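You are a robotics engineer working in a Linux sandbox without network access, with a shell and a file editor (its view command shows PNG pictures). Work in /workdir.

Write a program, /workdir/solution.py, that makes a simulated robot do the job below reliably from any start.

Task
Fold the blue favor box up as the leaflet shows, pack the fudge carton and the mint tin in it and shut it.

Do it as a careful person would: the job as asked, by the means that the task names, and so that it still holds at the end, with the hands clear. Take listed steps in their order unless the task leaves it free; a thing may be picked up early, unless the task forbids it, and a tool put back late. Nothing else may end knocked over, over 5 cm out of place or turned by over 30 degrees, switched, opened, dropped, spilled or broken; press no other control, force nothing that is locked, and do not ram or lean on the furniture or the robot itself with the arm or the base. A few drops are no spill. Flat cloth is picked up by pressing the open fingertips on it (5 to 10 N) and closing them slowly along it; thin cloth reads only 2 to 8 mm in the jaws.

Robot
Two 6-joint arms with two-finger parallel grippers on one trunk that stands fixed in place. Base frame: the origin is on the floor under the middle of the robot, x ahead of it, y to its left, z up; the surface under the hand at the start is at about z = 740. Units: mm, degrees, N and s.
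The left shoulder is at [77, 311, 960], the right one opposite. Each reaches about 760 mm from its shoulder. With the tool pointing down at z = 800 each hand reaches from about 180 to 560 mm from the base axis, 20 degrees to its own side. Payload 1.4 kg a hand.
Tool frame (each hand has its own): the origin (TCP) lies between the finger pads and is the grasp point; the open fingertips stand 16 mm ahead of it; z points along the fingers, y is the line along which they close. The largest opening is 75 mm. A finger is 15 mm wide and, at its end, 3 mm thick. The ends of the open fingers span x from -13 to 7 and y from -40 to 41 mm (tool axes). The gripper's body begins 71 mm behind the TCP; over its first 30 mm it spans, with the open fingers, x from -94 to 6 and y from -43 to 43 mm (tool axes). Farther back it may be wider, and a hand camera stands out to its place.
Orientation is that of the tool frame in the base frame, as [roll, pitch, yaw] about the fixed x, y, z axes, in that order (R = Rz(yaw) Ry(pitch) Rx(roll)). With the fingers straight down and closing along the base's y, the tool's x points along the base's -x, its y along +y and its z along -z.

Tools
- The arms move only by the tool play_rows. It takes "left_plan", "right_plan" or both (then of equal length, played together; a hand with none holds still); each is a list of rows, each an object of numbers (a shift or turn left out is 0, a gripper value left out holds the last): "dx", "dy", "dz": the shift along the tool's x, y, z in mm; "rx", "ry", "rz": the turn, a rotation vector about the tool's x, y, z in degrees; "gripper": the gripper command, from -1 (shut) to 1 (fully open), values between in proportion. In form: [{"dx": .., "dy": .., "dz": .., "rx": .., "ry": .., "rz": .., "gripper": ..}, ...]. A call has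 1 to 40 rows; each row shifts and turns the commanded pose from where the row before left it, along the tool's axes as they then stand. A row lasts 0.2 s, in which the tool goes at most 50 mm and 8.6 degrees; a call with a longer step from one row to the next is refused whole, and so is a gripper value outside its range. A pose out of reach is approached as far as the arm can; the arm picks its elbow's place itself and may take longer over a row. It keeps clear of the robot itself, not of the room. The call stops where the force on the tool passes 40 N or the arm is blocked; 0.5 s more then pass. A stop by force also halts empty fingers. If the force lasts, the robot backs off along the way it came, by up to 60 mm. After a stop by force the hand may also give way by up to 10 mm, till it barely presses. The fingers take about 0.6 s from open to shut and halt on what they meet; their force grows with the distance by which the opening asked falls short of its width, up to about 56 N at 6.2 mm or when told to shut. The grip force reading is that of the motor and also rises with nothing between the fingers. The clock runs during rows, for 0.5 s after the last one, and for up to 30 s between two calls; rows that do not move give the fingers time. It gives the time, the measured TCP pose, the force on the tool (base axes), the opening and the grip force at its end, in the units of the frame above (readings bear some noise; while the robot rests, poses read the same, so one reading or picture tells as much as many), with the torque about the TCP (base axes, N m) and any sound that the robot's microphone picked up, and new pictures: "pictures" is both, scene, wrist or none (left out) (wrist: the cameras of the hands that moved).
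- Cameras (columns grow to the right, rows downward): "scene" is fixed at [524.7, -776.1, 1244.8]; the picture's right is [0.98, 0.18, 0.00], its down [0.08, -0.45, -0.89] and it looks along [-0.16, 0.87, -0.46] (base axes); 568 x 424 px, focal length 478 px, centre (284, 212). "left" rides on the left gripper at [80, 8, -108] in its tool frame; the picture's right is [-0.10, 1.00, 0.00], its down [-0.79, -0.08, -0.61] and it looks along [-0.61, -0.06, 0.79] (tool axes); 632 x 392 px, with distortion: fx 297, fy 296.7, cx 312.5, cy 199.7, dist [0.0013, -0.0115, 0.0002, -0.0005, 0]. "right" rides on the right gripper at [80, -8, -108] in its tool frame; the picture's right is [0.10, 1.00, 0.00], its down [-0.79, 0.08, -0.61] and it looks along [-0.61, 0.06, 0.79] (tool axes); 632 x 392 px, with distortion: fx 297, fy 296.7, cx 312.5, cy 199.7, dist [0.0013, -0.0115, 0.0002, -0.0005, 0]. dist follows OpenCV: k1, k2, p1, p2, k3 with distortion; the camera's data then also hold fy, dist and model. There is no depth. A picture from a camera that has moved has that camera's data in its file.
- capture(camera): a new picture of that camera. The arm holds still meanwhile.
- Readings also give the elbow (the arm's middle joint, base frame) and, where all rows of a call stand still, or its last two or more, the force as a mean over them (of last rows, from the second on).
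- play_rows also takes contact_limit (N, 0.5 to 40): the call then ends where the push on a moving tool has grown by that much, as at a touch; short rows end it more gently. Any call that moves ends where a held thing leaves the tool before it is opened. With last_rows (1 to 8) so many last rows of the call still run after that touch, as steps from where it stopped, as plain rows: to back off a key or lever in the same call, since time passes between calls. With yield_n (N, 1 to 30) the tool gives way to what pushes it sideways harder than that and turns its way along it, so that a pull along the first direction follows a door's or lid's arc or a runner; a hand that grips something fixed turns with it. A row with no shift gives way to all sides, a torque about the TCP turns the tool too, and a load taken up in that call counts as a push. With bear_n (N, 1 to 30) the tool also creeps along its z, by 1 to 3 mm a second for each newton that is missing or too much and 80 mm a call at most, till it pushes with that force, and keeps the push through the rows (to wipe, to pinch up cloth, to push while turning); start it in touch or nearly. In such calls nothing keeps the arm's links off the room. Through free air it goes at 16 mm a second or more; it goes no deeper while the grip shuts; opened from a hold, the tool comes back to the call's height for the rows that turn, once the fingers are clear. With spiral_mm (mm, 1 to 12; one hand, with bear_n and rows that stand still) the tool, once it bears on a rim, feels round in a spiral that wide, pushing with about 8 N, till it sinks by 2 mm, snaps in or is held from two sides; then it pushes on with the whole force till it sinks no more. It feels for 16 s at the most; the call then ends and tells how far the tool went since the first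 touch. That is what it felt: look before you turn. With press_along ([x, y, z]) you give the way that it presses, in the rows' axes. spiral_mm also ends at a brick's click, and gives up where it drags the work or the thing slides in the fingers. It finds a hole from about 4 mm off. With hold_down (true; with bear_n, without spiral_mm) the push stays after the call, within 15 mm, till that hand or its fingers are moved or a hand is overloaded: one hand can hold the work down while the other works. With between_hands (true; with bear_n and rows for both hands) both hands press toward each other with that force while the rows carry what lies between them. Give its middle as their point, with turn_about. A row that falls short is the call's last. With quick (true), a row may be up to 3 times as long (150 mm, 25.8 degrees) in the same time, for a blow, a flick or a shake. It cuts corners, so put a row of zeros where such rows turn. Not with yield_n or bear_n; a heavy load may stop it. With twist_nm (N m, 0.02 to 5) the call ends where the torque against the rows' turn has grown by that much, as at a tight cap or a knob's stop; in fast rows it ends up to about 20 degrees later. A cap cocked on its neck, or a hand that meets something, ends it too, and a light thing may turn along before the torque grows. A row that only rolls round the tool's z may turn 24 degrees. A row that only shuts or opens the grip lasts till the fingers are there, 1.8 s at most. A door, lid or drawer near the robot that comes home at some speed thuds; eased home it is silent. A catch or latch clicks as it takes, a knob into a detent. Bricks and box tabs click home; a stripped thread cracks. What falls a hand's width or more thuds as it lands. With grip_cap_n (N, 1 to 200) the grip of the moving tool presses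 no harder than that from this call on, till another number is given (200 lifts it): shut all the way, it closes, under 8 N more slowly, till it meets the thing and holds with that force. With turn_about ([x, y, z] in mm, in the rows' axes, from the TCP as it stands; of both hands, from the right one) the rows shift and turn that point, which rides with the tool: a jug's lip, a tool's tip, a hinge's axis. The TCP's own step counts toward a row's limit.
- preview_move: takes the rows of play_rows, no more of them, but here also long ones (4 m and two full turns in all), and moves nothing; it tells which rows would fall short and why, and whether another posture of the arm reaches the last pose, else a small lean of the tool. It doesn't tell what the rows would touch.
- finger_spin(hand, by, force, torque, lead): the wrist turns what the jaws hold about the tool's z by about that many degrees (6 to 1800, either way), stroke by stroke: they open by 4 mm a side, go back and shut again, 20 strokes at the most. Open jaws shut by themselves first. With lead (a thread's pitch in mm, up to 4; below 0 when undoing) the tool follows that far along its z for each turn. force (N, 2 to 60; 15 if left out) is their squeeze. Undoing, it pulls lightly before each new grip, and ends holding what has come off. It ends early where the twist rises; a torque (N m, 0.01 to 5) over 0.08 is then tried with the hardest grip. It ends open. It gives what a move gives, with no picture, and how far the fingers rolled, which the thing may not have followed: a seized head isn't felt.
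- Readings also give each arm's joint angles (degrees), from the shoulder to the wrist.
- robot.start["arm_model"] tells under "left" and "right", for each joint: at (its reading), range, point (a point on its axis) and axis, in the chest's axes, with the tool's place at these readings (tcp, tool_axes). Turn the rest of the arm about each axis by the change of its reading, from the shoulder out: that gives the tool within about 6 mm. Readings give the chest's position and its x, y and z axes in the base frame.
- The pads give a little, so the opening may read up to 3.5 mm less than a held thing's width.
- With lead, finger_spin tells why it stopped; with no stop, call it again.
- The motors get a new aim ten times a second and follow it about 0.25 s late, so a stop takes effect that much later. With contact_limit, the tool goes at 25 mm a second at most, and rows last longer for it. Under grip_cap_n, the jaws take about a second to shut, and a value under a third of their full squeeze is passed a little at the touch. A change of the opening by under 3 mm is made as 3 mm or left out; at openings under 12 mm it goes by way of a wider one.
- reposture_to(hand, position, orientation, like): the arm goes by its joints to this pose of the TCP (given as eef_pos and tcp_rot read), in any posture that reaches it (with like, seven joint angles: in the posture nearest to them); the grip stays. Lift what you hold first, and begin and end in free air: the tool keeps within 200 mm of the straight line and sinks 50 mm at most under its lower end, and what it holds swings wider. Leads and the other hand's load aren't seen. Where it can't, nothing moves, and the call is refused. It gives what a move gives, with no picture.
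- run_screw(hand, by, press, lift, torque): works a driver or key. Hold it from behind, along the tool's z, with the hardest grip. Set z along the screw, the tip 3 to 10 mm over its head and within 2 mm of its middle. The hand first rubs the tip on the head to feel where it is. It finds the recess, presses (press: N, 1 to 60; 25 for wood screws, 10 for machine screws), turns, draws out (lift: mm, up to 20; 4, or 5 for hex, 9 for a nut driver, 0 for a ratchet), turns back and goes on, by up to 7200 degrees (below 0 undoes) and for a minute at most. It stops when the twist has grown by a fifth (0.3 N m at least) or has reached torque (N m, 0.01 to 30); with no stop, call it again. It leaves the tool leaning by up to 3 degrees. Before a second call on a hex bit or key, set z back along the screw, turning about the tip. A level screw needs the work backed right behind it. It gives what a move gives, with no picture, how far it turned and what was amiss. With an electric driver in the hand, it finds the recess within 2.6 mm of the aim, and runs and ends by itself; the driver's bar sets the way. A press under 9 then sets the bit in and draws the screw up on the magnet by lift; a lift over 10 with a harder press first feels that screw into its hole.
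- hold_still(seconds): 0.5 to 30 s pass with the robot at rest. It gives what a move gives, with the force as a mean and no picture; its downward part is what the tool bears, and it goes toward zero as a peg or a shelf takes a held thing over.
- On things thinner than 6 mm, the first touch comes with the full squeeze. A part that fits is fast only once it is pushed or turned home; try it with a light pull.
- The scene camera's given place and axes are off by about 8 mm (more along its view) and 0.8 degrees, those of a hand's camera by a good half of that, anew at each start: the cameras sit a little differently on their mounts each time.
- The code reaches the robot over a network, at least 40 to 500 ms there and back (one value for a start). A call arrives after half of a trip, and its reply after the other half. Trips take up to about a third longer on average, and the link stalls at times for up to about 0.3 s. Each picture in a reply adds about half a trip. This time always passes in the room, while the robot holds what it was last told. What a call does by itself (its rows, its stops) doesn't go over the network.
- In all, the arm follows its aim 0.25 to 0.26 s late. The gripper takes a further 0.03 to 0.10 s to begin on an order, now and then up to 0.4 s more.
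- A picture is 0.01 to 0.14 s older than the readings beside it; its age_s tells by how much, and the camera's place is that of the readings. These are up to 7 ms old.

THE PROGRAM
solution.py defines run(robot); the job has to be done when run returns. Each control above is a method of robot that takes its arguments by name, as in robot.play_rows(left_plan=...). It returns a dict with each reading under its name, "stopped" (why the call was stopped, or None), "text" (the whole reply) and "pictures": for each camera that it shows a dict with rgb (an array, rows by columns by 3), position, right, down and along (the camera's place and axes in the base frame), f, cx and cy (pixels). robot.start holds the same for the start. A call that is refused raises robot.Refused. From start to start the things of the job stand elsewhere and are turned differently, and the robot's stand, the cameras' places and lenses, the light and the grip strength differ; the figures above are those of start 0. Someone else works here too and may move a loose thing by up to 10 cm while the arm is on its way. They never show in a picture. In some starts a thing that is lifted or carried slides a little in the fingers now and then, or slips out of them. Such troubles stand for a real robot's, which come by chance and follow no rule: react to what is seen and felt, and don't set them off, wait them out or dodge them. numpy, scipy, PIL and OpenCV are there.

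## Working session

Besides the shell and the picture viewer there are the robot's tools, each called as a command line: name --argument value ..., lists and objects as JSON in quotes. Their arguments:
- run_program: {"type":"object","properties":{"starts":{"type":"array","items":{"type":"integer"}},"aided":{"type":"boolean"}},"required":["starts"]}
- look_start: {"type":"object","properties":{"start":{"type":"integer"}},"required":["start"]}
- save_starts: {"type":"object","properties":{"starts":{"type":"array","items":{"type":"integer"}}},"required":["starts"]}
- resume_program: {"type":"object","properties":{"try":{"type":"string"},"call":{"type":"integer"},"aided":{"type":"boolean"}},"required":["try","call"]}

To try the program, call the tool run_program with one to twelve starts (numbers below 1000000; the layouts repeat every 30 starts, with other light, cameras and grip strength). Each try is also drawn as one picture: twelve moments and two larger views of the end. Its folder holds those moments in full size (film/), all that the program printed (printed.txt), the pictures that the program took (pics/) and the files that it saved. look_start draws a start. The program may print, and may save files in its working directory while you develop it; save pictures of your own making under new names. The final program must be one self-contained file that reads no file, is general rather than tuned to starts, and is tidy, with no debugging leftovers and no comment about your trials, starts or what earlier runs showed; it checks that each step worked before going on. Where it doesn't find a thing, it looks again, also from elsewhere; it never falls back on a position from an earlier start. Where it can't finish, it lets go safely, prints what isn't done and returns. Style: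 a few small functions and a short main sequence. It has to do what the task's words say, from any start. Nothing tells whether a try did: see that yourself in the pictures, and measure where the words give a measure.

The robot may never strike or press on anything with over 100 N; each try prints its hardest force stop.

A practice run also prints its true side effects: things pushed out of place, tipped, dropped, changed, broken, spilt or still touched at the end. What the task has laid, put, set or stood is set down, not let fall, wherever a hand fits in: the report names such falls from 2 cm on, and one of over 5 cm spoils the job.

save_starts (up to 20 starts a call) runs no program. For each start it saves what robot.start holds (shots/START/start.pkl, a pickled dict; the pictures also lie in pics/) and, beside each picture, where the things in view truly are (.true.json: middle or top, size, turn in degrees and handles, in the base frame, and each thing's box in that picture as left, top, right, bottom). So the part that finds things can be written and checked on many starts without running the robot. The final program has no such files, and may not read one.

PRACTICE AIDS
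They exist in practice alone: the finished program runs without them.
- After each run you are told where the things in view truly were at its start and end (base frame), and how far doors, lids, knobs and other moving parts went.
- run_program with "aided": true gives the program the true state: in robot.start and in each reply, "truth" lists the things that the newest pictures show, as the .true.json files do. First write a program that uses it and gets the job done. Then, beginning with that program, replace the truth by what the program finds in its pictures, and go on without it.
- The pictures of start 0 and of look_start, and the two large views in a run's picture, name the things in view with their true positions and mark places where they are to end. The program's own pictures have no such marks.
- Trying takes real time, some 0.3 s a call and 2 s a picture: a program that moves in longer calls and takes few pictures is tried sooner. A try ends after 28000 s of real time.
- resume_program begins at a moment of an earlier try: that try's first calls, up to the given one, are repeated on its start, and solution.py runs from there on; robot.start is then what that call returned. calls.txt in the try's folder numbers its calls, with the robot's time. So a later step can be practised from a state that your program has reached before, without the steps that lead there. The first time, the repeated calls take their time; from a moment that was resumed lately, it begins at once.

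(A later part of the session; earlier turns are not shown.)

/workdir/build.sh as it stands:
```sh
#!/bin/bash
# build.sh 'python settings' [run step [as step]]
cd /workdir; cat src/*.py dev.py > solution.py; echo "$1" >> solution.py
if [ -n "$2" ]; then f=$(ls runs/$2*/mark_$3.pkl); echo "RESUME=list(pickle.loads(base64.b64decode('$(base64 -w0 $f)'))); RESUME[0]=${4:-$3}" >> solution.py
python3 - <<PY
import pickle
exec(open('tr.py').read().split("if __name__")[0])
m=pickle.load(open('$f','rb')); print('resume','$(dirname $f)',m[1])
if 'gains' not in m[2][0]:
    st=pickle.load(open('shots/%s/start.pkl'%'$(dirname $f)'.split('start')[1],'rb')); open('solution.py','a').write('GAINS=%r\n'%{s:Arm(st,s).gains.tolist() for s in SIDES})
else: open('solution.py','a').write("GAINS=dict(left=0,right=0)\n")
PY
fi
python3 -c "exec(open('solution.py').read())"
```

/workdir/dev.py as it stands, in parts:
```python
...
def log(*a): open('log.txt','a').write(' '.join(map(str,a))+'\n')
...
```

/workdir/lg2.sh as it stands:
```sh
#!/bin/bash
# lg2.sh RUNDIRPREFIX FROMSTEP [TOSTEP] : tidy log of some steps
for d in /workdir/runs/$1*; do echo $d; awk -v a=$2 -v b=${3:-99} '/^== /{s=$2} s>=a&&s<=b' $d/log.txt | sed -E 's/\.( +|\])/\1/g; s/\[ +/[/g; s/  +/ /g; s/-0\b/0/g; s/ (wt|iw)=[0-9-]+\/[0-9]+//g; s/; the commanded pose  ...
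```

```bash
cd /workdir; cat > sm.sh <<'EOF'
#!/bin/bash
# sm.sh RUN : summary of each try
for d in /workdir/runs/$1*; do echo "$(basename $d): $(awk '/^== /{if(s)printf "%s:%d ",s,$(NF-2)-c; s=$2; c=$(NF-2)} /^END/{printf "%s:%d",s,$3-c}' $d/log.txt)"; awk '/^== /{s=$2} /TROUBLE|FAIL|! stop|out of reach/{print "  s"s,$0}' $d/log.txt | sed -E 's/\.( +|\])/\1/g; s/\[ +/[/g; s/  +/ /g' | cut -c1-170; grep -A22 Traceback $d/printed.txt; done; true
EOF
chmod +x sm.sh; ./sm.sh 116
```

```text
116_start24: 1:10 2:22 3:6 4:79 5:41 6:42 7:18 8:66 9:18 10:18 11:56 12:32 13:56 14:21 15:26 16:29 17:39
116_start30: 1:10 2:26 3:26 4:52 5:41 6:42 7:18 8:67 9:18 10:18 11:55 12:34 13:56 14:21 15:26 16:27 17:39
116_start31: 1:10 2:24 3:28 4:62 5:40 6:42 7:18 8:67 9:18 10:18 11:59 12:32 13:58 14:21 15:26 16:27 17:39
 s1 #10 calibrate r FAIL 0.00 [303 7 73] err [-4 -2 0] 1s
116_start32: 1:10 2:22 3:24 4:74 5:38 6:42 7:18 8:67 9:18 10:18 11:57 12:32 13:58 14:21 15:26 16:27 17:39
 s8 ! stop stopped in row 10 (left hand): the held thing left the tool; the commanded pose is now the measured one
116_start33: 1:10 2:6 3:26 4:64 5:41 6:42 7:20 8:66 9:18 10:20 11:56 12:34 13:55 14:21 15:26 16:27 17:39
116_start34: 1:10 2:24 3:28 4:47 5:40 6:42 7:18 8:65 9:18 10:30 11:56 12:33 13:56 14:21 15:26 16:27 17:39
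116_start35: 1:10 2:26 3:24 4:53 5:41 6:42 7:18 8:88 9:18 10:18 11:62 12:37 13:67 14:21 15:26 16:27 17:39
 s8 TROUBLE #229 the panel slipped off the finger ['step:1305', 'fold_front:1148', 'lift_front:1064', 'nip:965', 'lift:959']
 s11 ! ("left hand out of reach, approached as far as the arm can: row 1 (row 1: the arm can't take that pose from this posture; short by 0.0 mm and 3.0 degrees)", [('lef
 s11 TROUBLE #361 a hand could not follow its path ['step:1304', 'bring:896', 'carry:884', 'grip:612', 'play:593']
 s13 TROUBLE #475 the panel slipped off the finger ['step:1305', 'fold_flap:1027', 'crease:1009', 'nip:965', 'lift:959']
116_start36: 1:10 2:22 3:24 4:85 5:41 6:42 7:20 8:67 9:18 10:20 11:57 12:31 13:56 14:21 15:26 16:27 17:39
```

```bash
cd /workdir; ./lg2.sh 116_start34 10 10;  ./lg2.sh 116_start35 11 13; ./lg2.sh 116_start24 15 17; ./lg2.sh 116_start31 15 17
```

```text
/workdir/runs/116_start34
== 10 fold the right back ear call 292 t 771
 #294 step lr ok 0.91 [364 88 86] err [-1 3 1] rbe=-17/-17 2s
 #322 step lr ok 0.91 [349 85 90] err [-1 2 0] rbe=90/89 1s
/workdir/runs/116_start35
== 11 fold the left lid wing call 338 t 754
 #340 step lr ok 0.85 [338 90 92] err [5 4 0] llw=-2/0 1s
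 ! ("left hand out of reach, approached as far as the arm can: row 1 (row 1: the arm can't take that pose from this posture; short by 0.0 mm and 3.0 degrees)", [('left', [24.9, 67.5, 0.0, 44.4, 69.5, 90.0, 24.0], [25.3, 
 ('right', [-6.0, 5.7, 0.0, 116.4, 59.9, 89.9, -7.5], [-6.2, 4.4, 117.2, 58.6, 90.6, -6.7])])
 TROUBLE #361 a hand could not follow its path ['step:1304', 'bring:896', 'carry:884', 'grip:612', 'play:593']
 #369 step lr ok 0.89 [482 5 0] err [5 4 1] llw=1/0 1s
 #400 step lr ok 0.86 [482 3 0] err [5 3 1] llw=93/94 1s
== 12 fold the right lid wing call 400 t 882
 #402 step lr ok 0.87 [482 2 0] err [5 2 1] rlw=1/0 1s
 #437 step lr ok 0.88 [483 4 0] err [6 3 1] rlw=94/93 2s
== 13 fold the lid flap call 437 t 957
 #439 step lr ok 0.88 [483 5 0] err [6 4 1] lf=2/0 2s
 TROUBLE #475 the panel slipped off the finger ['step:1305', 'fold_flap:1027', 'crease:1009', 'nip:965', 'lift:959']
 #483 step lr ok 0.83 [360 39 98] err [6 2 0] fw=94/90 lf=13/12 1s
 #504 step lr ok 0.82 [359 38 98] err [5 2 0] lf=60/59 1s
/workdir/runs/116_start24
== 15 pack the fudge carton call 485 t 1100
 #491 find fudge carton l 11 [329 414 180] err [-4 4] z 1 off 
 #494 find fudge carton l 10 [332 414 180] err [-2 4] z 1 off 
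 #502 find fudge carton l 1 [398 37 98] err [-1 5] z -2 off [1 0]
 #511 find fudge carton l 14 [395 35 99] err [-1 0] z -2 off 
 #511 find fudge carton r 11 [395 39 99] err [-1 4] z -2 off 
== 16 pack the mint tin call 511 t 1146
 #517 find mint tin r 5 [392 20 103] err [-37 435] z 1 off 
 #519 find mint tin r 11 [429 -413 90] err [0 2] z 1 off 
 #522 find mint tin r 10 [428 -414 180] err [-1 2] z 1 off 
 #531 find mint tin r 0 [0 0 0] err [-332 -31] z 0 off [-23 332]
 #540 find mint tin l 22 [328 32 153] err [0 4] z -2 off 
== 17 fold the back wall, lid, lid flap call 540 t 1198
 #542 step lr ok 0.85 [362 38 99] err [-1 4 1] fw=94/90 bw=26/31 lid=7/0 lf=55/59 5s
 #544 lower_lid l ok 0.60 [363 38 99] err [0 4 1] fw=94/90 bw=25/31 lid=7/0 0s
 #579 step lr ok 0.88 [362 44 97] err [-2 2 0] bw=93/88 lid=84/94 lf=86/86 4s
END call 579 t 1288.7 pics 108
/workdir/runs/116_start31
== 15 pack the fudge carton call 497 t 1256
 #503 find fudge carton l 11 [329 412 180] err [-7 -2] z 1 off 
 #506 find fudge carton l 12 [332 414 180] err [-4 0] z 1 off 
 #514 find fudge carton l 4 [394 46 101] err [-7 -4] z -1 off [0 0]
 #523 find fudge carton l 14 [392 46 101] err [-6 -7] z -2 off 
 #523 find fudge carton r 11 [393 50 101] err [-5 -3] z -2 off 
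== 16 pack the mint tin call 523 t 1311
 #529 find mint tin r 13 [328 -416 90] err [-10 -6] z 1 off 
 #532 find mint tin r 14 [329 -416 180] err [-9 -6] z 1 off 
 #541 find mint tin r 0 [0 0 0] err [-330 -39] z -4 off [-26 325]
 #550 find mint tin l 23 [324 34 90] err [-7 -6] z -2 off 
== 17 fold the back wall, lid, lid flap call 550 t 1368
 #552 step lr ok 0.89 [360 45 100] err [-7 -4 0] bw=26/31 lid=7/0 lf=54/58 4s
 #589 step lr ok 0.91 [358 54 98] err [-7 -4 -1] bw=89/88 lid=87/94 lf=87/85 5s
END call 589 t 1470.6 pics 108
```

run_program --starts '[37,38,39,43,46,52,59,49]' --aided true

```text
start 37: the program ran to its end; ended at 1262 s after 565 calls; force stops 0; side effects: none; picture: runs/117_start37/film.png
truly, at the start (base frame, mm): blue favor box middle [454.0, -202.0, 741.0], turned 29.0 degrees; fudge carton middle [454.0, 192.0, 749.0], turned -73.0 degrees; blue favor box inside top [454.0, -200.0, 743.0], turned 29.0 degrees; mint tin middle [511.0, -424.0, 749.0], turned 154.0 degrees; blue favor box left front ear middle [399.0, -333.0, 741.0], turned to -0.0 degrees (shut 90.0, open 0.0); blue favor box left side middle [356.0, -256.0, 741.0], turned to -0.0 degrees (shut 90.0, open 0.0); blue favor box lid flap middle [335.0, 14.0, 741.0], turned to 0.0 degrees (shut 90.0, open 0.0); blue favor box inner wall middle [525.0, -328.0, 741.0], turned to -0.0 degrees (shut 90.0, open 0.0); blue favor box wall top middle [511.0, -303.0, 741.0], turned to -0.0 degrees (shut 90.0, open 0.0)
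truly, at the end (base frame, mm): blue favor box wall top middle [359.0, 107.0, 793.0], turned to 85.7 degrees (shut 90.0, open 0.0); blue favor box front wall middle [359.0, 110.0, 767.0], turned to 89.5 degrees (shut 90.0, open 0.0); blue favor box inner wall middle [360.0, 103.0, 768.0], turned to 93.5 degrees (shut 90.0, open 0.0); blue favor box lid flap middle [360.0, 99.0, 769.0], turned to 85.9 degrees (shut 90.0, open 0.0); blue favor box back wall middle [374.0, -13.0, 767.0], turned to 87.6 degrees (shut 90.0, open 0.0); blue favor box lid middle [367.0, 42.0, 791.0], turned to 93.8 degrees (shut 90.0, open 0.0); blue favor box left side middle [452.0, 59.0, 767.0], turned to 91.0 degrees (shut 90.0, open 0.0); blue favor box right lid wing middle [287.0, 35.0, 772.0], turned to 96.7 degrees (shut 90.0, open 0.0); blue favor box right side middle [280.0, 38.0, 767.0], turned to 89.8 degrees (shut 90.0, open 0.0)
truly, parts that move: blue favor box left front ear turns from 90 (shut) to 0 (open) degrees: -0 at the start, -46.6 to 149.2 on the way, 89.6 at the end; blue favor box left side turns from 90 (shut) to 0 (open) degrees: -0 at the start, -0 to 151.4 on the way, 91 at the end; blue favor box lid flap turns from 90 (shut) to 0 (open) degrees: 0 at the start, 0 to 105.8 on the way, 85.9 at the end; blue favor box inner wall turns from 90 (shut) to 0 (open) degrees: -0 at the start, -1.5 to 111.7 on the way, 93.5 at the end; blue favor box wall top turns from 90 (shut) to 0 (open) degrees: -0 at the start, -0 to 98.2 on the way, 85.7 at the end; blue favor box back wall turns from 90 (shut) to 0 (open) degrees: -0 at the start, -3.1 to 90.5 on the way, 87.6 at the end; blue favor box left back ear turns from 90 (shut) to 0 (open) degrees: 0 at the start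, -46.6 to 149.2 on the way, 89.5 at the end; blue favor box lid turns from 90 (shut) to 0 (open) degrees: -0 at the start, -0.2 to 93.9 on the way, 93.8 at the end
The box is folded, packed and shut.

start 38: the program ran to its end; ended at 1511 s after 611 calls; force stops 0; side effects: none; picture: runs/117_start38/film.png
truly, at the start (base frame, mm): blue favor box middle [465.0, 34.0, 741.0], turned -146.0 degrees; fudge carton middle [426.0, 290.0, 749.0], turned 166.0 degrees; blue favor box inside top [466.0, 33.0, 743.0], turned -146.0 degrees; mint tin middle [396.0, -403.0, 749.0], turned -176.0 degrees; blue favor box right back ear middle [421.0, -100.0, 741.0], turned to 0.0 degrees (shut 90.0, open 0.0); blue favor box right lid wing middle [478.0, -165.0, 741.0], turned to 0.0 degrees (shut 90.0, open 0.0); blue favor box right side middle [372.0, -28.0, 741.0], turned to -0.0 degrees (shut 90.0, open 0.0); blue favor box inner wall middle [385.0, 154.0, 741.0], turned to -0.0 degrees (shut 90.0, open 0.0); blue favor box wall top middle [401.0, 131.0, 741.0], turned to -0.0 degrees (shut 90.0, open 0.0); blue favor box right front ear middle [324.0, 44.0, 741.0], turned to -0.0 degrees (shut 90.0, open 0.0); blue favor box front wall middle [417.0, 107.0, 741.0], turned to -0.0 degrees (shut 90.0, open 0.0); blue favor box back wall middle [514.0, -38.0, 741.0], turned to -0.0 degrees (shut 90.0, open 0.0); blue favor box lid middle [560.0, -106.0, 741.0], turned to -0.0 degrees (shut 90.0, open 0.0); blue favor box lid flap middle [603.0, -171.0, 741.0], turned to 0.0 degrees (shut 90.0, open 0.0); blue favor box left front ear middle [510.0, 169.0, 741.0], turned to -0.0 degrees (shut 90.0, open 0.0); blue favor box left side middle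 [558.0, 97.0, 741.0], turned to -0.0 degrees (shut 90.0, open 0.0)
truly, at the end (base frame, mm): blue favor box wall top middle [354.0, 100.0, 793.0], turned to 87.8 degrees (shut 90.0, open 0.0); blue favor box front wall middle [354.0, 104.0, 767.0], turned to 89.4 degrees (shut 90.0, open 0.0); blue favor box inner wall middle [355.0, 97.0, 768.0], turned to 91.4 degrees (shut 90.0, open 0.0); blue favor box lid flap middle [355.0, 92.0, 769.0], turned to 86.0 degrees (shut 90.0, open 0.0); blue favor box back wall middle [370.0, -20.0, 767.0], turned to 87.6 degrees (shut 90.0, open 0.0); blue favor box lid middle [363.0, 35.0, 791.0], turned to 93.7 degrees (shut 90.0, open 0.0); blue favor box left lid wing middle [442.0, 48.0, 772.0], turned to 93.6 degrees (shut 90.0, open 0.0); blue favor box left side middle [447.0, 53.0, 767.0], turned to 90.5 degrees (shut 90.0, open 0.0); blue favor box right lid wing middle [283.0, 27.0, 773.0], turned to 96.9 degrees (shut 90.0, open 0.0); blue favor box right side middle [276.0, 31.0, 767.0], turned to 90.2 degrees (shut 90.0, open 0.0); leaflet middle [791.0, -25.0, 873.0], turned -94.0 degrees
truly, parts that move: blue favor box right back ear turns from 90 (shut) to 0 (open) degrees: 0 at the start, -33.7 to 148 on the way, 89.5 at the end; blue favor box right lid wing turns from 90 (shut) to 0 (open) degrees: 0 at the start, 0 to 163.3 on the way, 96.9 at the end; blue favor box right side turns from 90 (shut) to 0 (open) degrees: -0 at the start, -0 to 148.1 on the way, 90.2 at the end; blue favor box inner wall turns from 90 (shut) to 0 (open) degrees: -0 at the start, -1.1 to 109.9 on the way, 91.4 at the end; blue favor box wall top turns from 90 (shut) to 0 (open) degrees: -0 at the start, -0 to 98.5 on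 the way, 87.8 at the end; blue favor box right front ear turns from 90 (shut) to 0 (open) degrees: -0 at the start, -33.7 to 149.8 on the way, 89.6 at the end; blue favor box front wall turns from 90 (shut) to 0 (open) degrees: -0 at the start, -0.1 to 90.5 on the way, 89.4 at the end; blue favor box back wall turns from 90 (shut) to 0 (open) degrees: -0 at the start, -2.3 to 90.5 on the way, 87.6 at the end
Trouble while trying to fold the front wall, wall top, inner wall: the panel slipped off the finger
The box is folded, packed and shut.

start 39: the program ran to its end; ended at 1291 s after 616 calls; force stops 0; side effects: none; picture: runs/117_start39/film.png
truly, at the start (base frame, mm): blue favor box middle [537.0, 53.0, 741.0], turned 43.0 degrees; fudge carton middle [595.0, 251.0, 749.0], turned -165.0 degrees; blue favor box inside top [536.0, 54.0, 743.0], turned 43.0 degrees; mint tin middle [402.0, -112.0, 749.0], turned 85.0 degrees; blue favor box left back ear middle [396.0, 39.0, 741.0], turned to 0.0 degrees (shut 90.0, open 0.0); blue favor box left side middle [456.0, -24.0, 741.0], turned to -0.0 degrees (shut 90.0, open 0.0); blue favor box left lid wing middle [346.0, 109.0, 741.0], turned to 0.0 degrees (shut 90.0, open 0.0); blue favor box left front ear middle [516.0, -88.0, 741.0], turned to -0.0 degrees (shut 90.0, open 0.0); blue favor box back wall middle [477.0, 116.0, 741.0], turned to -0.0 degrees (shut 90.0, open 0.0); blue favor box lid middle [421.0, 176.0, 741.0], turned to -0.0 degrees (shut 90.0, open 0.0); blue favor box front wall middle [597.0, -11.0, 741.0], turned to -0.0 degrees (shut 90.0, open 0.0); blue favor box wall top middle [617.0, -32.0, 741.0], turned to -0.0 degrees (shut 90.0, open 0.0);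 blue favor box inner wall middle [636.0, -52.0, 741.0], turned to -0.0 degrees (shut 90.0, open 0.0); blue favor box lid flap middle [368.0, 232.0, 741.0], turned to 0.0 degrees (shut 90.0, open 0.0); blue favor box right back ear middle [559.0, 193.0, 741.0], turned to 0.0 degrees (shut 90.0, open 0.0); blue favor box right side middle [619.0, 130.0, 741.0], turned to -0.0 degrees (shut 90.0, open 0.0)
truly, at the end (base frame, mm): blue favor box wall top middle [352.0, 113.0, 793.0], turned to 84.5 degrees (shut 90.0, open 0.0); blue favor box front wall middle [352.0, 116.0, 767.0], turned to 89.5 degrees (shut 90.0, open 0.0); blue favor box inner wall middle [353.0, 109.0, 768.0], turned to 94.7 degrees (shut 90.0, open 0.0); blue favor box lid flap middle [353.0, 104.0, 769.0], turned to 85.9 degrees (shut 90.0, open 0.0); blue favor box back wall middle [368.0, -7.0, 767.0], turned to 87.6 degrees (shut 90.0, open 0.0); blue favor box lid middle [361.0, 48.0, 791.0], turned to 93.8 degrees (shut 90.0, open 0.0); blue favor box left side middle [445.0, 66.0, 767.0], turned to 90.8 degrees (shut 90.0, open 0.0); blue favor box right lid wing middle [280.0, 39.0, 772.0], turned to 92.4 degrees (shut 90.0, open 0.0); blue favor box right side middle [274.0, 43.0, 767.0], turned to 90.2 degrees (shut 90.0, open 0.0)
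truly, parts that move: blue favor box left back ear turns from 90 (shut) to 0 (open) degrees: 0 at the start, -31.1 to 148.9 on the way, 89.5 at the end; blue favor box left side turns from 90 (shut) to 0 (open) degrees: -0 at the start, -0 to 147.6 on the way, 90.8 at the end; blue favor box left lid wing turns from 90 (shut) to 0 (open) degrees: 0 at the start, 0 to 155.8 on the way, 92.4 at the end; blue favor box left front ear turns from 90 (shut) to 0 (open) degrees: -0 at the start, -31.1 to 150 on the way, 89.6 at the end; blue favor box back wall turns from 90 (shut) to 0 (open) degrees: -0 at the start, -5.2 to 90.5 on the way, 87.6 at the end; blue favor box lid turns from 90 (shut) to 0 (open) degrees: -0 at the start, -0.1 to 93.9 on the way, 93.8 at the end; blue favor box front wall turns from 90 (shut) to 0 (open) degrees: -0 at the start, -0 to 90.5 on the way, 89.5 at the end; blue favor box wall top turns from 90 (shut) to 0 (open) degrees: -0 at the start, -0 to 98.5 on the way, 84.5 at the end
Trouble while trying to fold the lid flap: the box is out of reach
The box is folded, packed and shut.

start 43: the program ran to its end; ended at 1559 s after 684 calls; force stops 0; side effects: none; picture: runs/117_start43/film.png
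truly, at the start (base frame, mm): blue favor box middle [360.0, 47.0, 741.0], turned -88.0 degrees; fudge carton middle [484.0, 260.0, 749.0], turned 25.0 degrees; blue favor box inside top [362.0, 47.0, 743.0], turned -88.0 degrees; mint tin middle [432.0, -319.0, 749.0], turned 113.0 degrees; blue favor box right front ear middle [276.0, -67.0, 741.0], turned to -0.0 degrees (shut 90.0, open 0.0); blue favor box right side middle [363.0, -65.0, 741.0], turned to -0.0 degrees (shut 90.0, open 0.0); blue favor box right back ear middle [450.0, -62.0, 741.0], turned to 0.0 degrees (shut 90.0, open 0.0); blue favor box front wall middle [273.0, 45.0, 741.0], turned to -0.0 degrees (shut 90.0, open 0.0); blue favor box wall top middle [244.0, 44.0, 741.0], turned to -0.0 degrees (shut 90.0, open 0.0); blue favor box inner wall middle [216.0, 43.0, 741.0], turned to -0.0 degrees (shut 90.0, open 0.0); blue favor box back wall middle [447.0, 50.0, 741.0], turned to -0.0 degrees (shut 90.0, open 0.0); blue favor box right lid wing middle [535.0, -48.0, 741.0], turned to 0.0 degrees (shut 90.0, open 0.0); blue favor box left front ear middle [269.0, 157.0, 741.0], turned to -0.0 degrees (shut 90.0, open 0.0); blue favor box lid middle [529.0, 52.0, 741.0], turned to -0.0 degrees (shut 90.0, open 0.0); blue favor box left side middle [357.0, 160.0, 741.0], turned to -0.0 degrees (shut 90.0, open 0.0); blue favor box left back ear middle [444.0, 162.0, 741.0], turned to 0.0 degrees (shut 90.0, open 0.0)
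truly, at the end (base frame, mm): blue favor box wall top middle [346.0, 99.0, 793.0], turned to 85.1 degrees (shut 90.0, open 0.0); blue favor box front wall middle [345.0, 103.0, 767.0], turned to 89.5 degrees (shut 90.0, open 0.0); blue favor box inner wall middle [346.0, 96.0, 768.0], turned to 94.1 degrees (shut 90.0, open 0.0); blue favor box lid flap middle [347.0, 91.0, 768.0], turned to 85.8 degrees (shut 90.0, open 0.0); blue favor box back wall middle [362.0, -21.0, 767.0], turned to 87.6 degrees (shut 90.0, open 0.0); blue favor box lid middle [355.0, 34.0, 791.0], turned to 93.9 degrees (shut 90.0, open 0.0); blue favor box left lid wing middle [435.0, 48.0, 772.0], turned to 92.5 degrees (shut 90.0, open 0.0); blue favor box left side middle [439.0, 53.0, 767.0], turned to 91.3 degrees (shut 90.0, open 0.0); blue favor box right lid wing middle [274.0, 26.0, 772.0], turned to 92.2 degrees (shut 90.0, open 0.0); blue favor box right side middle [268.0, 30.0, 767.0], turned to 90.1 degrees (shut 90.0, open 0.0); leaflet middle [816.0, -136.0, 873.0], turned -92.0 degrees
truly, parts that move: blue favor box right front ear turns from 90 (shut) to 0 (open) degrees: -0 at the start, -41.1 to 150.1 on the way, 89.6 at the end; blue favor box right side turns from 90 (shut) to 0 (open) degrees: -0 at the start, -0 to 150 on the way, 90.1 at the end; blue favor box right back ear turns from 90 (shut) to 0 (open) degrees: 0 at the start, -41 to 148 on the way, 89.5 at the end; blue favor box front wall turns from 90 (shut) to 0 (open) degrees: -0 at the start, -0 to 90.5 on the way, 89.5 at the end; blue favor box wall top turns from 90 (shut) to 0 (open) degrees: -0 at the start, -0.1 to 98.7 on the way, 85.1 at the end; blue favor box inner wall turns from 90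 (shut) to 0 (open) degrees: -0 at the start, -0.1 to 111.7 on the way, 94.1 at the end; blue favor box back wall turns from 90 (shut) to 0 (open) degrees: -0 at the start, -4.9 to 90.5 on the way, 87.6 at the end; blue favor box right lid wing turns from 90 (shut) to 0 (open) degrees: 0 at the start, 0 to 156.2 on the way, 92.2 at the end
Trouble while trying to fold the left side: the panel slipped off the finger
Trouble while trying to fold the right side: the panel slipped off the finger
Trouble while trying to fold the left lid wing: the panel slipped off the finger
Trouble while trying to fold the lid flap: the panel slipped off the finger
The box is folded, packed and shut.

start 46: the program ran to its end; ended at 1377 s after 595 calls; force stops 0; side effects: none; picture: runs/117_start46/film.png
truly, at the start (base frame, mm): blue favor box middle [315.0, -37.0, 741.0], turned -87.0 degrees; fudge carton middle [431.0, 257.0, 749.0], turned -7.0 degrees; blue favor box inside top [317.0, -37.0, 743.0], turned -87.0 degrees; mint tin middle [370.0, -269.0, 749.0], turned -18.0 degrees; blue favor box right side middle [321.0, -149.0, 741.0], turned to -0.0 degrees (shut 90.0, open 0.0); blue favor box right back ear middle [408.0, -144.0, 741.0], turned to 0.0 degrees (shut 90.0, open 0.0); blue favor box right front ear middle [234.0, -154.0, 741.0], turned to -0.0 degrees (shut 90.0, open 0.0); blue favor box right lid wing middle [493.0, -128.0, 741.0], turned to 0.0 degrees (shut 90.0, open 0.0); blue favor box back wall middle [402.0, -33.0, 741.0], turned to -0.0 degrees (shut 90.0, open 0.0); blue favor box front wall middle [228.0, -42.0, 741.0], turned to -0.0 degrees (shut 90.0, open 0.0); blue favor box wall top middle [199.0, -44.0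, 741.0], turned to -0.0 degrees (shut 90.0, open 0.0); blue favor box lid middle [484.0, -28.0, 741.0], turned to -0.0 degrees (shut 90.0, open 0.0); blue favor box inner wall middle [171.0, -45.0, 741.0], turned to -0.0 degrees (shut 90.0, open 0.0); blue favor box left side middle [309.0, 75.0, 741.0], turned to -0.0 degrees (shut 90.0, open 0.0); blue favor box lid flap middle [562.0, -24.0, 741.0], turned to -0.0 degrees (shut 90.0, open 0.0); blue favor box left back ear middle [396.0, 79.0, 741.0], turned to 0.0 degrees (shut 90.0, open 0.0)
truly, at the end (base frame, mm): blue favor box wall top middle [355.0, 107.0, 792.0], turned to 93.9 degrees (shut 90.0, open 0.0); blue favor box front wall middle [354.0, 110.0, 767.0], turned to 89.5 degrees (shut 90.0, open 0.0); blue favor box inner wall middle [355.0, 103.0, 767.0], turned to 85.3 degrees (shut 90.0, open 0.0); blue favor box lid flap middle [356.0, 99.0, 768.0], turned to 85.6 degrees (shut 90.0, open 0.0); blue favor box back wall middle [371.0, -13.0, 767.0], turned to 87.7 degrees (shut 90.0, open 0.0); blue favor box lid middle [364.0, 42.0, 791.0], turned to 94.1 degrees (shut 90.0, open 0.0); blue favor box left side middle [449.0, 61.0, 767.0], turned to 89.8 degrees (shut 90.0, open 0.0); blue favor box right lid wing middle [285.0, 33.0, 772.0], turned to 99.7 degrees (shut 90.0, open 0.0); blue favor box right side middle [277.0, 37.0, 767.0], turned to 90.7 degrees (shut 90.0, open 0.0); leaflet middle [774.0, 26.0, 873.0], turned -84.0 degrees
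truly, parts that move: blue favor box right side turns from 90 (shut) to 0 (open) degrees: -0 at the start, -0 to 151.1 on the way, 90.7 at the end; blue favor box right back ear turns from 90 (shut) to 0 (open) degrees: 0 at the start, -45.4 to 148.3 on the way, 89.5 at the end; blue favor box right front ear turns from 90 (shut) to 0 (open) degrees: -0 at the start, -45.5 to 149.9 on the way, 89.6 at the end; blue favor box right lid wing turns from 90 (shut) to 0 (open) degrees: 0 at the start, 0 to 168.9 on the way, 99.7 at the end; blue favor box back wall turns from 90 (shut) to 0 (open) degrees: -0 at the start, -2.9 to 90.5 on the way, 87.7 at the end; blue favor box front wall turns from 90 (shut) to 0 (open) degrees: -0 at the start, -0 to 90.6 on the way, 89.5 at the end; blue favor box wall top turns from 90 (shut) to 0 (open) degrees: -0 at the start, -0 to 98.5 on the way, 93.9 at the end; blue favor box lid turns from 90 (shut) to 0 (open) degrees: -0 at the start, -0.1 to 94.1 on the way, 94.1 at the end
The box is folded, packed and shut.

start 52: the program ran to its end; ended at 1271 s after 559 calls; force stops 0; side effects: none; picture: runs/117_start52/film.png
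truly, at the start (base frame, mm): blue favor box middle [394.0, -85.0, 741.0], turned 134.0 degrees; fudge carton middle [442.0, 228.0, 749.0], turned 127.0 degrees; blue favor box inside top [393.0, -86.0, 743.0], turned 134.0 degrees; mint tin middle [461.0, -410.0, 749.0], turned 97.0 degrees; blue favor box right side middle [316.0, -4.0, 741.0], turned to -0.0 degrees (shut 90.0, open 0.0); blue favor box right front ear middle [379.0, 56.0, 741.0], turned to -0.0 degrees (shut 90.0, open 0.0); blue favor box right back ear middle [254.0, -65.0, 741.0], turned to 0.0 degrees (shut 90.0, open 0.0); blue favor box right lid wing middle [201.0, -133.0, 741.0], turned to 0.0 degrees (shut 90.0, open 0.0); blue favor box front wall middle [457.0, -24.0, 741.0], turned to -0.0 degrees (shut 90.0, open 0.0); blue favor box back wall middle [331.0, -146.0, 741.0], turned to -0.0 degrees (shut 90.0, open 0.0); blue favor box wall top middle [478.0, -4.0, 741.0], turned to -0.0 degrees (shut 90.0, open 0.0); blue favor box inner wall middle [498.0, 16.0, 741.0], turned to -0.0 degrees (shut 90.0, open 0.0); blue favor box lid middle [273.0, -203.0, 741.0], turned to -0.0 degrees (shut 90.0, open 0.0); blue favor box left side middle [472.0, -166.0, 741.0], turned to -0.0 degrees (shut 90.0, open 0.0); blue favor box left lid wing middle [341.0, -277.0, 741.0], turned to 0.0 degrees (shut 90.0, open 0.0); blue favor box left front ear middle [535.0, -105.0, 741.0], turned to -0.0 degrees (shut 90.0, open 0.0)
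truly, at the end (base frame, mm): blue favor box wall top middle [360.0, 102.0, 793.0], turned to 87.0 degrees (shut 90.0, open 0.0); blue favor box front wall middle [359.0, 106.0, 767.0], turned to 89.4 degrees (shut 90.0, open 0.0); blue favor box inner wall middle [360.0, 99.0, 768.0], turned to 92.3 degrees (shut 90.0, open 0.0); blue favor box lid flap middle [361.0, 94.0, 768.0], turned to 85.7 degrees (shut 90.0, open 0.0); blue favor box back wall middle [374.0, -18.0, 767.0], turned to 87.6 degrees (shut 90.0, open 0.0); blue favor box lid middle [368.0, 37.0, 791.0], turned to 94.0 degrees (shut 90.0, open 0.0); blue favor box left lid wing middle [448.0, 49.0, 772.0], turned to 92.4 degrees (shut 90.0, open 0.0); blue favor box left side middle [452.0, 54.0, 767.0], turned to 90.7 degrees (shut 90.0, open 0.0); blue favor box right lid wing middle [287.0, 30.0, 772.0], turned to 92.0 degrees (shut 90.0, open 0.0); blue favor box right side middle [281.0, 34.0, 767.0], turned to 90.7 degrees (shut 90.0, open 0.0); leaflet middle [797.0, -203.0, 873.0], turned -102.0 degrees
truly, parts that move: blue favor box right side turns from 90 (shut) to 0 (open) degrees: -0 at the start, -0 to 157.2 on the way, 90.7 at the end; blue favor box right front ear turns from 90 (shut) to 0 (open) degrees: -0 at the start, -63.4 to 150.6 on the way, 89.6 at the end; blue favor box right back ear turns from 90 (shut) to 0 (open) degrees: 0 at the start, -66.5 to 148.5 on the way, 89.5 at the end; blue favor box right lid wing turns from 90 (shut) to 0 (open) degrees: 0 at the start, 0 to 155.8 on the way, 92 at the end; blue favor box front wall turns from 90 (shut) to 0 (open) degrees: -0 at the start, -0.1 to 90.5 on the way, 89.4 at the end; blue favor box back wall turns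 from 90 (shut) to 0 (open) degrees: -0 at the start, -4.7 to 90.5 on the way, 87.6 at the end; blue favor box wall top turns from 90 (shut) to 0 (open) degrees: -0 at the start, -0 to 98.6 on the way, 87 at the end; blue favor box inner wall turns from 90 (shut) to 0 (open) degrees: -0 at the start, -1.3 to 109.3 on the way, 92.3 at the end
The box is folded, packed and shut.

start 59: the program ran to its end; ended at 1521 s after 675 calls; force stops 0; side effects: none; picture: runs/117_start59/film.png
truly, at the start (base frame, mm): blue favor box middle [418.0, 151.0, 741.0], turned -99.0 degrees; fudge carton middle [553.0, 345.0, 749.0], turned 145.0 degrees; blue favor box inside top [420.0, 150.0, 743.0], turned -99.0 degrees; mint tin middle [524.0, -52.0, 749.0], turned -172.0 degrees; blue favor box left front ear middle [349.0, 275.0, 741.0], turned to -0.0 degrees (shut 90.0, open 0.0); blue favor box left side middle [435.0, 262.0, 741.0], turned to -0.0 degrees (shut 90.0, open 0.0)
truly, at the end (base frame, mm): blue favor box wall top middle [349.0, 112.0, 793.0], turned to 84.4 degrees (shut 90.0, open 0.0); blue favor box front wall middle [348.0, 115.0, 767.0], turned to 89.5 degrees (shut 90.0, open 0.0); blue favor box inner wall middle [349.0, 108.0, 768.0], turned to 95.0 degrees (shut 90.0, open 0.0); blue favor box lid flap middle [350.0, 104.0, 769.0], turned to 85.9 degrees (shut 90.0, open 0.0); blue favor box back wall middle [366.0, -8.0, 767.0], turned to 87.6 degrees (shut 90.0, open 0.0); blue favor box lid middle [358.0, 47.0, 791.0], turned to 93.6 degrees (shut 90.0, open 0.0); blue favor box left side middle [442.0, 66.0, 767.0], turned to 91.0 degrees (shut 90.0, open 0.0); blue favor box right lid wing middle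 [278.0, 38.0, 773.0], turned to 94.0 degrees (shut 90.0, open 0.0); blue favor box right side middle [271.0, 42.0, 767.0], turned to 90.0 degrees (shut 90.0, open 0.0)
truly, parts that move: blue favor box left front ear turns from 90 (shut) to 0 (open) degrees: -0 at the start, -28.8 to 150.9 on the way, 89.6 at the end; blue favor box left side turns from 90 (shut) to 0 (open) degrees: -0 at the start, -0 to 147 on the way, 91 at the end; blue favor box front wall turns from 90 (shut) to 0 (open) degrees: -0 at the start, -0.1 to 90.6 on the way, 89.5 at the end; blue favor box wall top turns from 90 (shut) to 0 (open) degrees: -0 at the start, -0 to 98.2 on the way, 84.4 at the end; blue favor box inner wall turns from 90 (shut) to 0 (open) degrees: -0 at the start, -1.6 to 111.9 on the way, 95 at the end; blue favor box right side turns from 90 (shut) to 0 (open) degrees: -0 at the start, -0 to 156.7 on the way, 90 at the end; blue favor box right front ear turns from 90 (shut) to 0 (open) degrees: -0 at the start, -62.4 to 150.3 on the way, 89.6 at the end; blue favor box back wall turns from 90 (shut) to 0 (open) degrees: -0 at the start, -4.1 to 90.5 on the way, 87.6 at the end
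Trouble while trying to fold the left side: the panel slipped off the finger
Trouble while trying to fold the left lid wing: the panel slipped off the finger
Trouble while trying to fold the lid flap: the panel slipped off the finger
The box is folded, packed and shut.

start 49: the program ran to its end; ended at 1517 s after 601 calls; force stops 0; side effects: none; picture: runs/117_start49/film.png
truly, at the start (base frame, mm): blue favor box middle [423.0, 166.0, 741.0], turned -88.0 degrees; fudge carton middle [405.0, 365.0, 749.0], turned -106.0 degrees; blue favor box inside top [425.0, 167.0, 743.0], turned -88.0 degrees; mint tin middle [509.0, -180.0, 749.0], turned -142.0 degrees; blue favor box left front ear middle [332.0, 276.0, 741.0], turned to -0.0 degrees (shut 90.0, open 0.0); blue favor box wall top middle [307.0, 163.0, 741.0], turned to -0.0 degrees (shut 90.0, open 0.0); blue favor box front wall middle [336.0, 164.0, 741.0], turned to -0.0 degrees (shut 90.0, open 0.0); blue favor box inner wall middle [279.0, 162.0, 741.0], turned to -0.0 degrees (shut 90.0, open 0.0); blue favor box left side middle [420.0, 279.0, 741.0], turned to -0.0 degrees (shut 90.0, open 0.0); blue favor box right front ear middle [339.0, 52.0, 741.0], turned to -0.0 degrees (shut 90.0, open 0.0); blue favor box left back ear middle [506.0, 281.0, 741.0], turned to 0.0 degrees (shut 90.0, open 0.0); blue favor box back wall middle [510.0, 169.0, 741.0], turned to -0.0 degrees (shut 90.0, open 0.0); blue favor box right side middle [427.0, 54.0, 741.0], turned to -0.0 degrees (shut 90.0, open 0.0); blue favor box right back ear middle [514.0, 57.0, 741.0], turned to 0.0 degrees (shut 90.0, open 0.0); blue favor box left lid wing middle [592.0, 273.0, 741.0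], turned to 0.0 degrees (shut 90.0, open 0.0); blue favor box lid middle [592.0, 172.0, 741.0], turned to -0.0 degrees (shut 90.0, open 0.0)
truly, at the end (base frame, mm): blue favor box wall top middle [354.0, 104.0, 793.0], turned to 85.1 degrees (shut 90.0, open 0.0); blue favor box front wall middle [353.0, 107.0, 767.0], turned to 89.5 degrees (shut 90.0, open 0.0); blue favor box inner wall middle [354.0, 100.0, 768.0], turned to 94.1 degrees (shut 90.0, open 0.0); blue favor box lid flap middle [355.0, 96.0, 768.0], turned to 85.9 degrees (shut 90.0, open 0.0); blue favor box back wall middle [369.0, -16.0, 767.0], turned to 87.7 degrees (shut 90.0, open 0.0); blue favor box lid middle [362.0, 39.0, 791.0], turned to 93.8 degrees (shut 90.0, open 0.0); blue favor box left side middle [447.0, 57.0, 767.0], turned to 91.0 degrees (shut 90.0, open 0.0); blue favor box right lid wing middle [284.0, 32.0, 773.0], turned to 102.7 degrees (shut 90.0, open 0.0); blue favor box right side middle [276.0, 35.0, 767.0], turned to 90.4 degrees (shut 90.0, open 0.0)
truly, parts that move: blue favor box left front ear turns from 90 (shut) to 0 (open) degrees: -0 at the start, -62.9 to 150.2 on the way, 89.6 at the end; blue favor box wall top turns from 90 (shut) to 0 (open) degrees: -0 at the start, -0 to 98.4 on the way, 85.1 at the end; blue favor box front wall turns from 90 (shut) to 0 (open) degrees: -0 at the start, -0.2 to 90.5 on the way, 89.5 at the end; blue favor box inner wall turns from 90 (shut) to 0 (open) degrees: -0 at the start, -1.3 to 111.5 on the way, 94.1 at the end; blue favor box left side turns from 90 (shut) to 0 (open) degrees: -0 at the start, -0 to 156.6 on the way, 91 at the end; blue favor box right front ear turns from 90 (shut) to 0 (open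) degrees: -0 at the start, -36 to 150.5 on the way, 89.6 at the end; blue favor box left back ear turns from 90 (shut) to 0 (open) degrees: 0 at the start, -64.3 to 148.1 on the way, 89.5 at the end; blue favor box back wall turns from 90 (shut) to 0 (open) degrees: -0 at the start, -4.9 to 90.5 on the way, 87.7 at the end
The box is folded, packed and shut.
```

```bash
cd /workdir; ./sm.sh 117
```

```text
117_start37: 1:10 2:22 3:6 4:61 5:40 6:42 7:18 8:67 9:18 10:18 11:58 12:33 13:57 14:21 15:26 16:29 17:39
 s1 #10 calibrate l FAIL 0.38 [449 -205 -61] err [-5 -3 -0] 1s
 s8 ! stop stopped in row 5 (left hand): the held thing left the tool; the commanded pose is now the measured one
117_start38: 1:10 2:24 3:10 4:78 5:40 6:42 7:18 8:86 9:18 10:18 11:57 12:32 13:59 14:21 15:26 16:33 17:39
 s8 TROUBLE #237 the panel slipped off the finger ['step:1305', 'fold_front:1148', 'lift_front:1064', 'nip:965', 'lift:959']
117_start39: 1:10 2:24 3:22 4:60 5:39 6:42 7:20 8:66 9:18 10:20 11:69 12:32 13:81 14:21 15:26 16:27 17:39
 s13 TROUBLE #426 the box is out of reach ['step:1304', 'bring:896', 'carry:878']
117_start43: 1:10 2:24 3:24 4:111 5:59 6:42 7:18 8:66 9:18 10:18 11:74 12:32 13:75 14:21 15:26 16:27 17:39
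 s4 TROUBLE #122 the panel slipped off the finger ['step:1305', 'fold_side:1018', 'crease:1009', 'nip:965', 'lift:959']
 s5 TROUBLE #182 the panel slipped off the finger ['step:1305', 'fold_side:1018', 'crease:1009', 'nip:965', 'lift:959']
 s11 TROUBLE #426 the panel slipped off the finger ['step:1305', 'fold_wing:1023', 'crease:1009', 'nip:965', 'lift:959']
 s13 TROUBLE #536 the panel slipped off the finger ['step:1305', 'fold_flap:1027', 'crease:1009', 'nip:965', 'lift:959']
117_start46: 1:10 2:26 3:24 4:76 5:40 6:42 7:18 8:66 9:18 10:18 11:56 12:34 13:54 14:21 15:26 16:27 17:39
117_start49: 1:10 2:24 3:22 4:78 5:40 6:42 7:20 8:66 9:18 10:20 11:56 12:35 13:57 14:21 15:26 16:27 17:39
117_start52: 1:10 2:26 3:6 4:53 5:41 6:42 7:18 8:67 9:18 10:18 11:57 12:32 13:56 14:21 15:26 16:29 17:39
117_start59: 1:10 2:24 3:26 4:112 5:41 6:42 7:20 8:67 9:18 10:20 11:74 12:32 13:76 14:21 15:26 16:27 17:39
 s4 TROUBLE #127 the panel slipped off the finger ['step:1305', 'fold_side:1018', 'crease:1009', 'nip:965', 'lift:959']
 s11 TROUBLE #417 the panel slipped off the finger ['step:1305', 'fold_wing:1023', 'crease:1009', 'nip:965', 'lift:959']
 s13 TROUBLE #525 the panel slipped off the finger ['step:1305', 'fold_flap:1027', 'crease:1009', 'nip:965', 'lift:959']
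```

```bash
cd /workdir; ./lg2.sh 117_start39 11 13 | head -20; ./lg2.sh 117_start43 4 13 | grep -v "ear"; ./lg2.sh 117_start49 11 12; ./lg2.sh 117_start46 11 12; for d in runs/116* runs/117*; do echo $(basename $d) $(grep -E "step lr" $d/log.txt | grep -oE " (llw|rlw|ls|rs|lf)=[0-9]+/[0-9]{2,3}" | head -8); done
```

```text
/workdir/runs/117_start39
== 11 fold the left lid wing call 321 t 695
 #323 step lr ok 0.92 [342 89 90] err [-3 -1 0] llw=-2/0 1s
 #390 step lr ok 0.81 [487 -3 0] err [-3 -4 0] llw=92/93 1s
== 12 fold the right lid wing call 390 t 830
 #392 step lr ok 0.89 [487 -3 0] err [-3 -4 0] rlw=1/0 1s
 #422 step lr ok 0.87 [488 -5 1] err [-2 -2 0] rlw=93/93 1s
== 13 fold the lid flap call 422 t 896
 #424 step lr ok 0.89 [487 -5 0] err [-3 -2 -1] lf=0/0 1s
 #426 step lrlr ok 0.89 [487 -5 1] err [-3 -2 0] lf=0/0 2s
 TROUBLE #426 the box is out of reach ['step:1304', 'bring:896', 'carry:878']
 #434 step lr ok 0.86 [486 -6 0] err [-4 -3 -1] lf=0/0 1s
 #436 step lrlr ok 0.88 [486 -6 0] err [-4 -3 -1] lf=0/0 2s
 #463 carry l ok 0.59 [391 27 77] err [-2 -3 0] 0s
 #501 step lr ok 0.89 [357 39 99] err [-4 -4 0] lf=56/64 1s
 #503 step lrlr ok 0.90 [357 39 99] err [-4 -4 0] lf=65/64 2s
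/workdir/runs/117_start43
== 4 fold the left side call 58 t 112
 #60 step lr ok 0.93 [374 48 182] err [14 1 0] ls=0/0 2s
 TROUBLE #122 the panel slipped off the finger ['step:1305', 'fold_side:1018', 'crease:1009', 'nip:965', 'lift:959']
 #130 step lr ok 0.91 [444 1 357] err [12 -2 0] ls=2/2 1s
 #169 step lr ok 0.71 [444 2 357] err [12 0 0] ls=91/93 lfe=-16/-34 lbe=-13/-34 2s
== 5 fold the right side call 169 t 388
 #171 step lr ok 0.85 [443 1 357] err [11 -1 0] lfe=-21/-34 lbe=-15/-34 rs=0/0 2s
 TROUBLE #182 the panel slipped off the finger ['step:1305', 'fold_side:1018', 'crease:1009', 'nip:965', 'lift:959']
 #190 step lr ok 0.93 [443 2 357] err [11 -1 0] lbe=-15/-34 rs=6/6 2s
 #228 step lr ok 0.87 [444 2 357] err [12 0 0] lbe=-19/-34 rs=89/89 2s
 #230 step lr ok 0.90 [444 3 357] err [12 1 0] lfe=-32/-33 1s
 #245 carry l ok 0.62 [364 66 427] err [11 -1 0] 0s
 #270 step lr ok 0.87 [348 85 450] err [12 0 0] lfe=89/89 1s
 #272 step lr ok 0.85 [348 85 450] err [12 0 0] rfe=-20/-20 1s
 #288 step lr ok 0.89 [347 87 450] err [13 0 0] rfe=91/89 1s
== 8 fold the front wall, wall top, inner wall call 288 t 671
 #290 step lr ok 0.88 [347 87 450] err [13 0 0] fw=1/0 4s
 #322 step lr ok 0.87 [347 88 450] err [13 0 0] fw=28/26 4s
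 #354 step lr ok 0.85 [346 89 450] err [12 0 0] fw=89/90 4s
 #356 step lr ok 0.88 [346 89 450] err [12 0 0] lbe=-34/-34 1s
 #372 step lr ok 0.88 [353 90 449] err [12 -1 0] lbe=89/88 1s
 #374 step lr ok 0.91 [354 91 449] err [13 0 0] rbe=-21/-20 1s
 #390 step lr ok 0.91 [346 91 451] err [12 -1 0] rbe=88/88 1s
== 11 fold the left lid wing call 390 t 914
 #392 step lr ok 0.93 [346 93 451] err [12 1 0] llw=-2/0 1s
 TROUBLE #426 the panel slipped off the finger ['step:1305', 'fold_wing:1023', 'crease:1009', 'nip:965', 'lift:959']
 #434 step lr ok 0.84 [481 5 360] err [12 0 0] llw=3/3 1s
 #464 step lr ok 0.82 [480 4 360] err [12 -1 0] llw=92/93 1s
== 12 fold the right lid wing call 464 t 1074
 #466 step lr ok 0.87 [480 3 360] err [12 -2 0] rlw=1/0 1s
 #496 step lr ok 0.87 [480 4 360] err [12 -1 0] rlw=93/93 1s
== 13 fold the lid flap call 496 t 1144
 #498 step lr ok 0.87 [480 6 360] err [12 1 0] lf=4/0 1s
 #500 step lrlr ok 0.86 [479 4 360] err [11 -1 0] lf=3/0 2s
 TROUBLE #536 the panel slipped off the finger ['step:1305', 'fold_flap:1027', 'crease:1009', 'nip:965', 'lift:959']
 #544 step lr ok 0.90 [364 38 458] err [11 0 0] lf=3/2 1s
 #571 step lr ok 0.85 [364 35 458] err [11 -3 0] lf=59/57 1s
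/workdir/runs/117_start49
== 11 fold the left lid wing call 340 t 886
 #342 step lr ok 0.88 [353 85 448] err [-7 3 0] llw=-2/0 1s
 #396 step lr ok 0.81 [482 4 360] err [-6 0 0] llw=102/103 1s
== 12 fold the right lid wing call 396 t 1022
 #398 step lr ok 0.84 [482 3 360] err [-6 -1 0] rlw=3/0 1s
 #431 step lr ok 0.84 [481 4 360] err [-6 1 0] rlw=102/103 1s
/workdir/runs/117_start46
== 11 fold the left lid wing call 338 t 802
 #340 step lr ok 0.92 [347 95 450] err [-5 4 1] llw=-2/0 1s
 #394 step lr ok 0.86 [479 2 360] err [-4 1 0] llw=94/95 1s
== 12 fold the right lid wing call 394 t 927
 #396 step lr ok 0.87 [479 0 360] err [-4 -1 0] rlw=1/0 1s
 #428 step lr ok 0.84 [479 2 360] err [-4 1 0] rlw=100/101 1s
116_start24 ls=91/92 rs=92/93 llw=92/92 rlw=93/93 lf=62/61 lf=55/59 lf=86/86
116_start30 ls=87/88 rs=91/92 llw=92/92 rlw=95/95 lf=64/62 lf=57/60 lf=88/86
116_start31 ls=87/88 rs=88/88 llw=96/96 rlw=94/94 lf=59/58 lf=54/58 lf=87/85
116_start32 ls=91/93 rs=88/88 llw=93/93 rlw=96/96 lf=57/56 lf=53/56 lf=87/86
116_start33 ls=87/88 rs=87/88 llw=94/94 rlw=95/94 lf=61/59 lf=57/59 lf=86/86
116_start34 ls=93/94 rs=88/88 llw=94/94 rlw=94/94 lf=60/59 lf=53/57 lf=86/85
116_start35 ls=88/89 rs=92/93 llw=93/94 rlw=94/93 lf=13/12 lf=60/59 lf=56/58 lf=87/86
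116_start36 ls=87/88 rs=87/88 llw=93/94 rlw=93/92 lf=61/60 lf=55/57 lf=86/86
117_start37 ls=88/90 rs=88/88 llw=96/97 rlw=97/97 lf=62/61 lf=57/60 lf=86/86
117_start38 ls=88/88 rs=87/88 llw=94/94 rlw=97/97 lf=61/64 lf=61/64 lf=55/58 lf=86/86
117_start39 ls=87/88 rs=88/88 llw=92/93 rlw=93/93 lf=56/64 lf=65/64 lf=56/59 lf=87/86
117_start43 ls=91/93 rs=89/89 llw=92/93 rlw=93/93 lf=59/57 lf=55/58 lf=88/86
117_start46 ls=87/88 rs=89/90 llw=94/95 rlw=100/101 lf=62/61 lf=55/58 lf=86/86
117_start49 ls=91/92 rs=89/88 llw=102/103 rlw=102/103 lf=65/64 lf=58/60 lf=88/86 ls=96/91
117_start52 ls=86/87 rs=92/93 llw=93/93 rlw=92/93 lf=59/57 lf=54/57 lf=86/86
117_start59 ls=87/88 rs=92/93 llw=92/93 rlw=95/95 lf=60/59 lf=55/58 lf=86/86
```

```bash
cd /workdir; ./build.sh "VERB=2; KEEP=1; STOP=12; TRIES=3; WATCH=('overbend',)" 117_start49 12
```

```text
resume runs/117_start49 396
```

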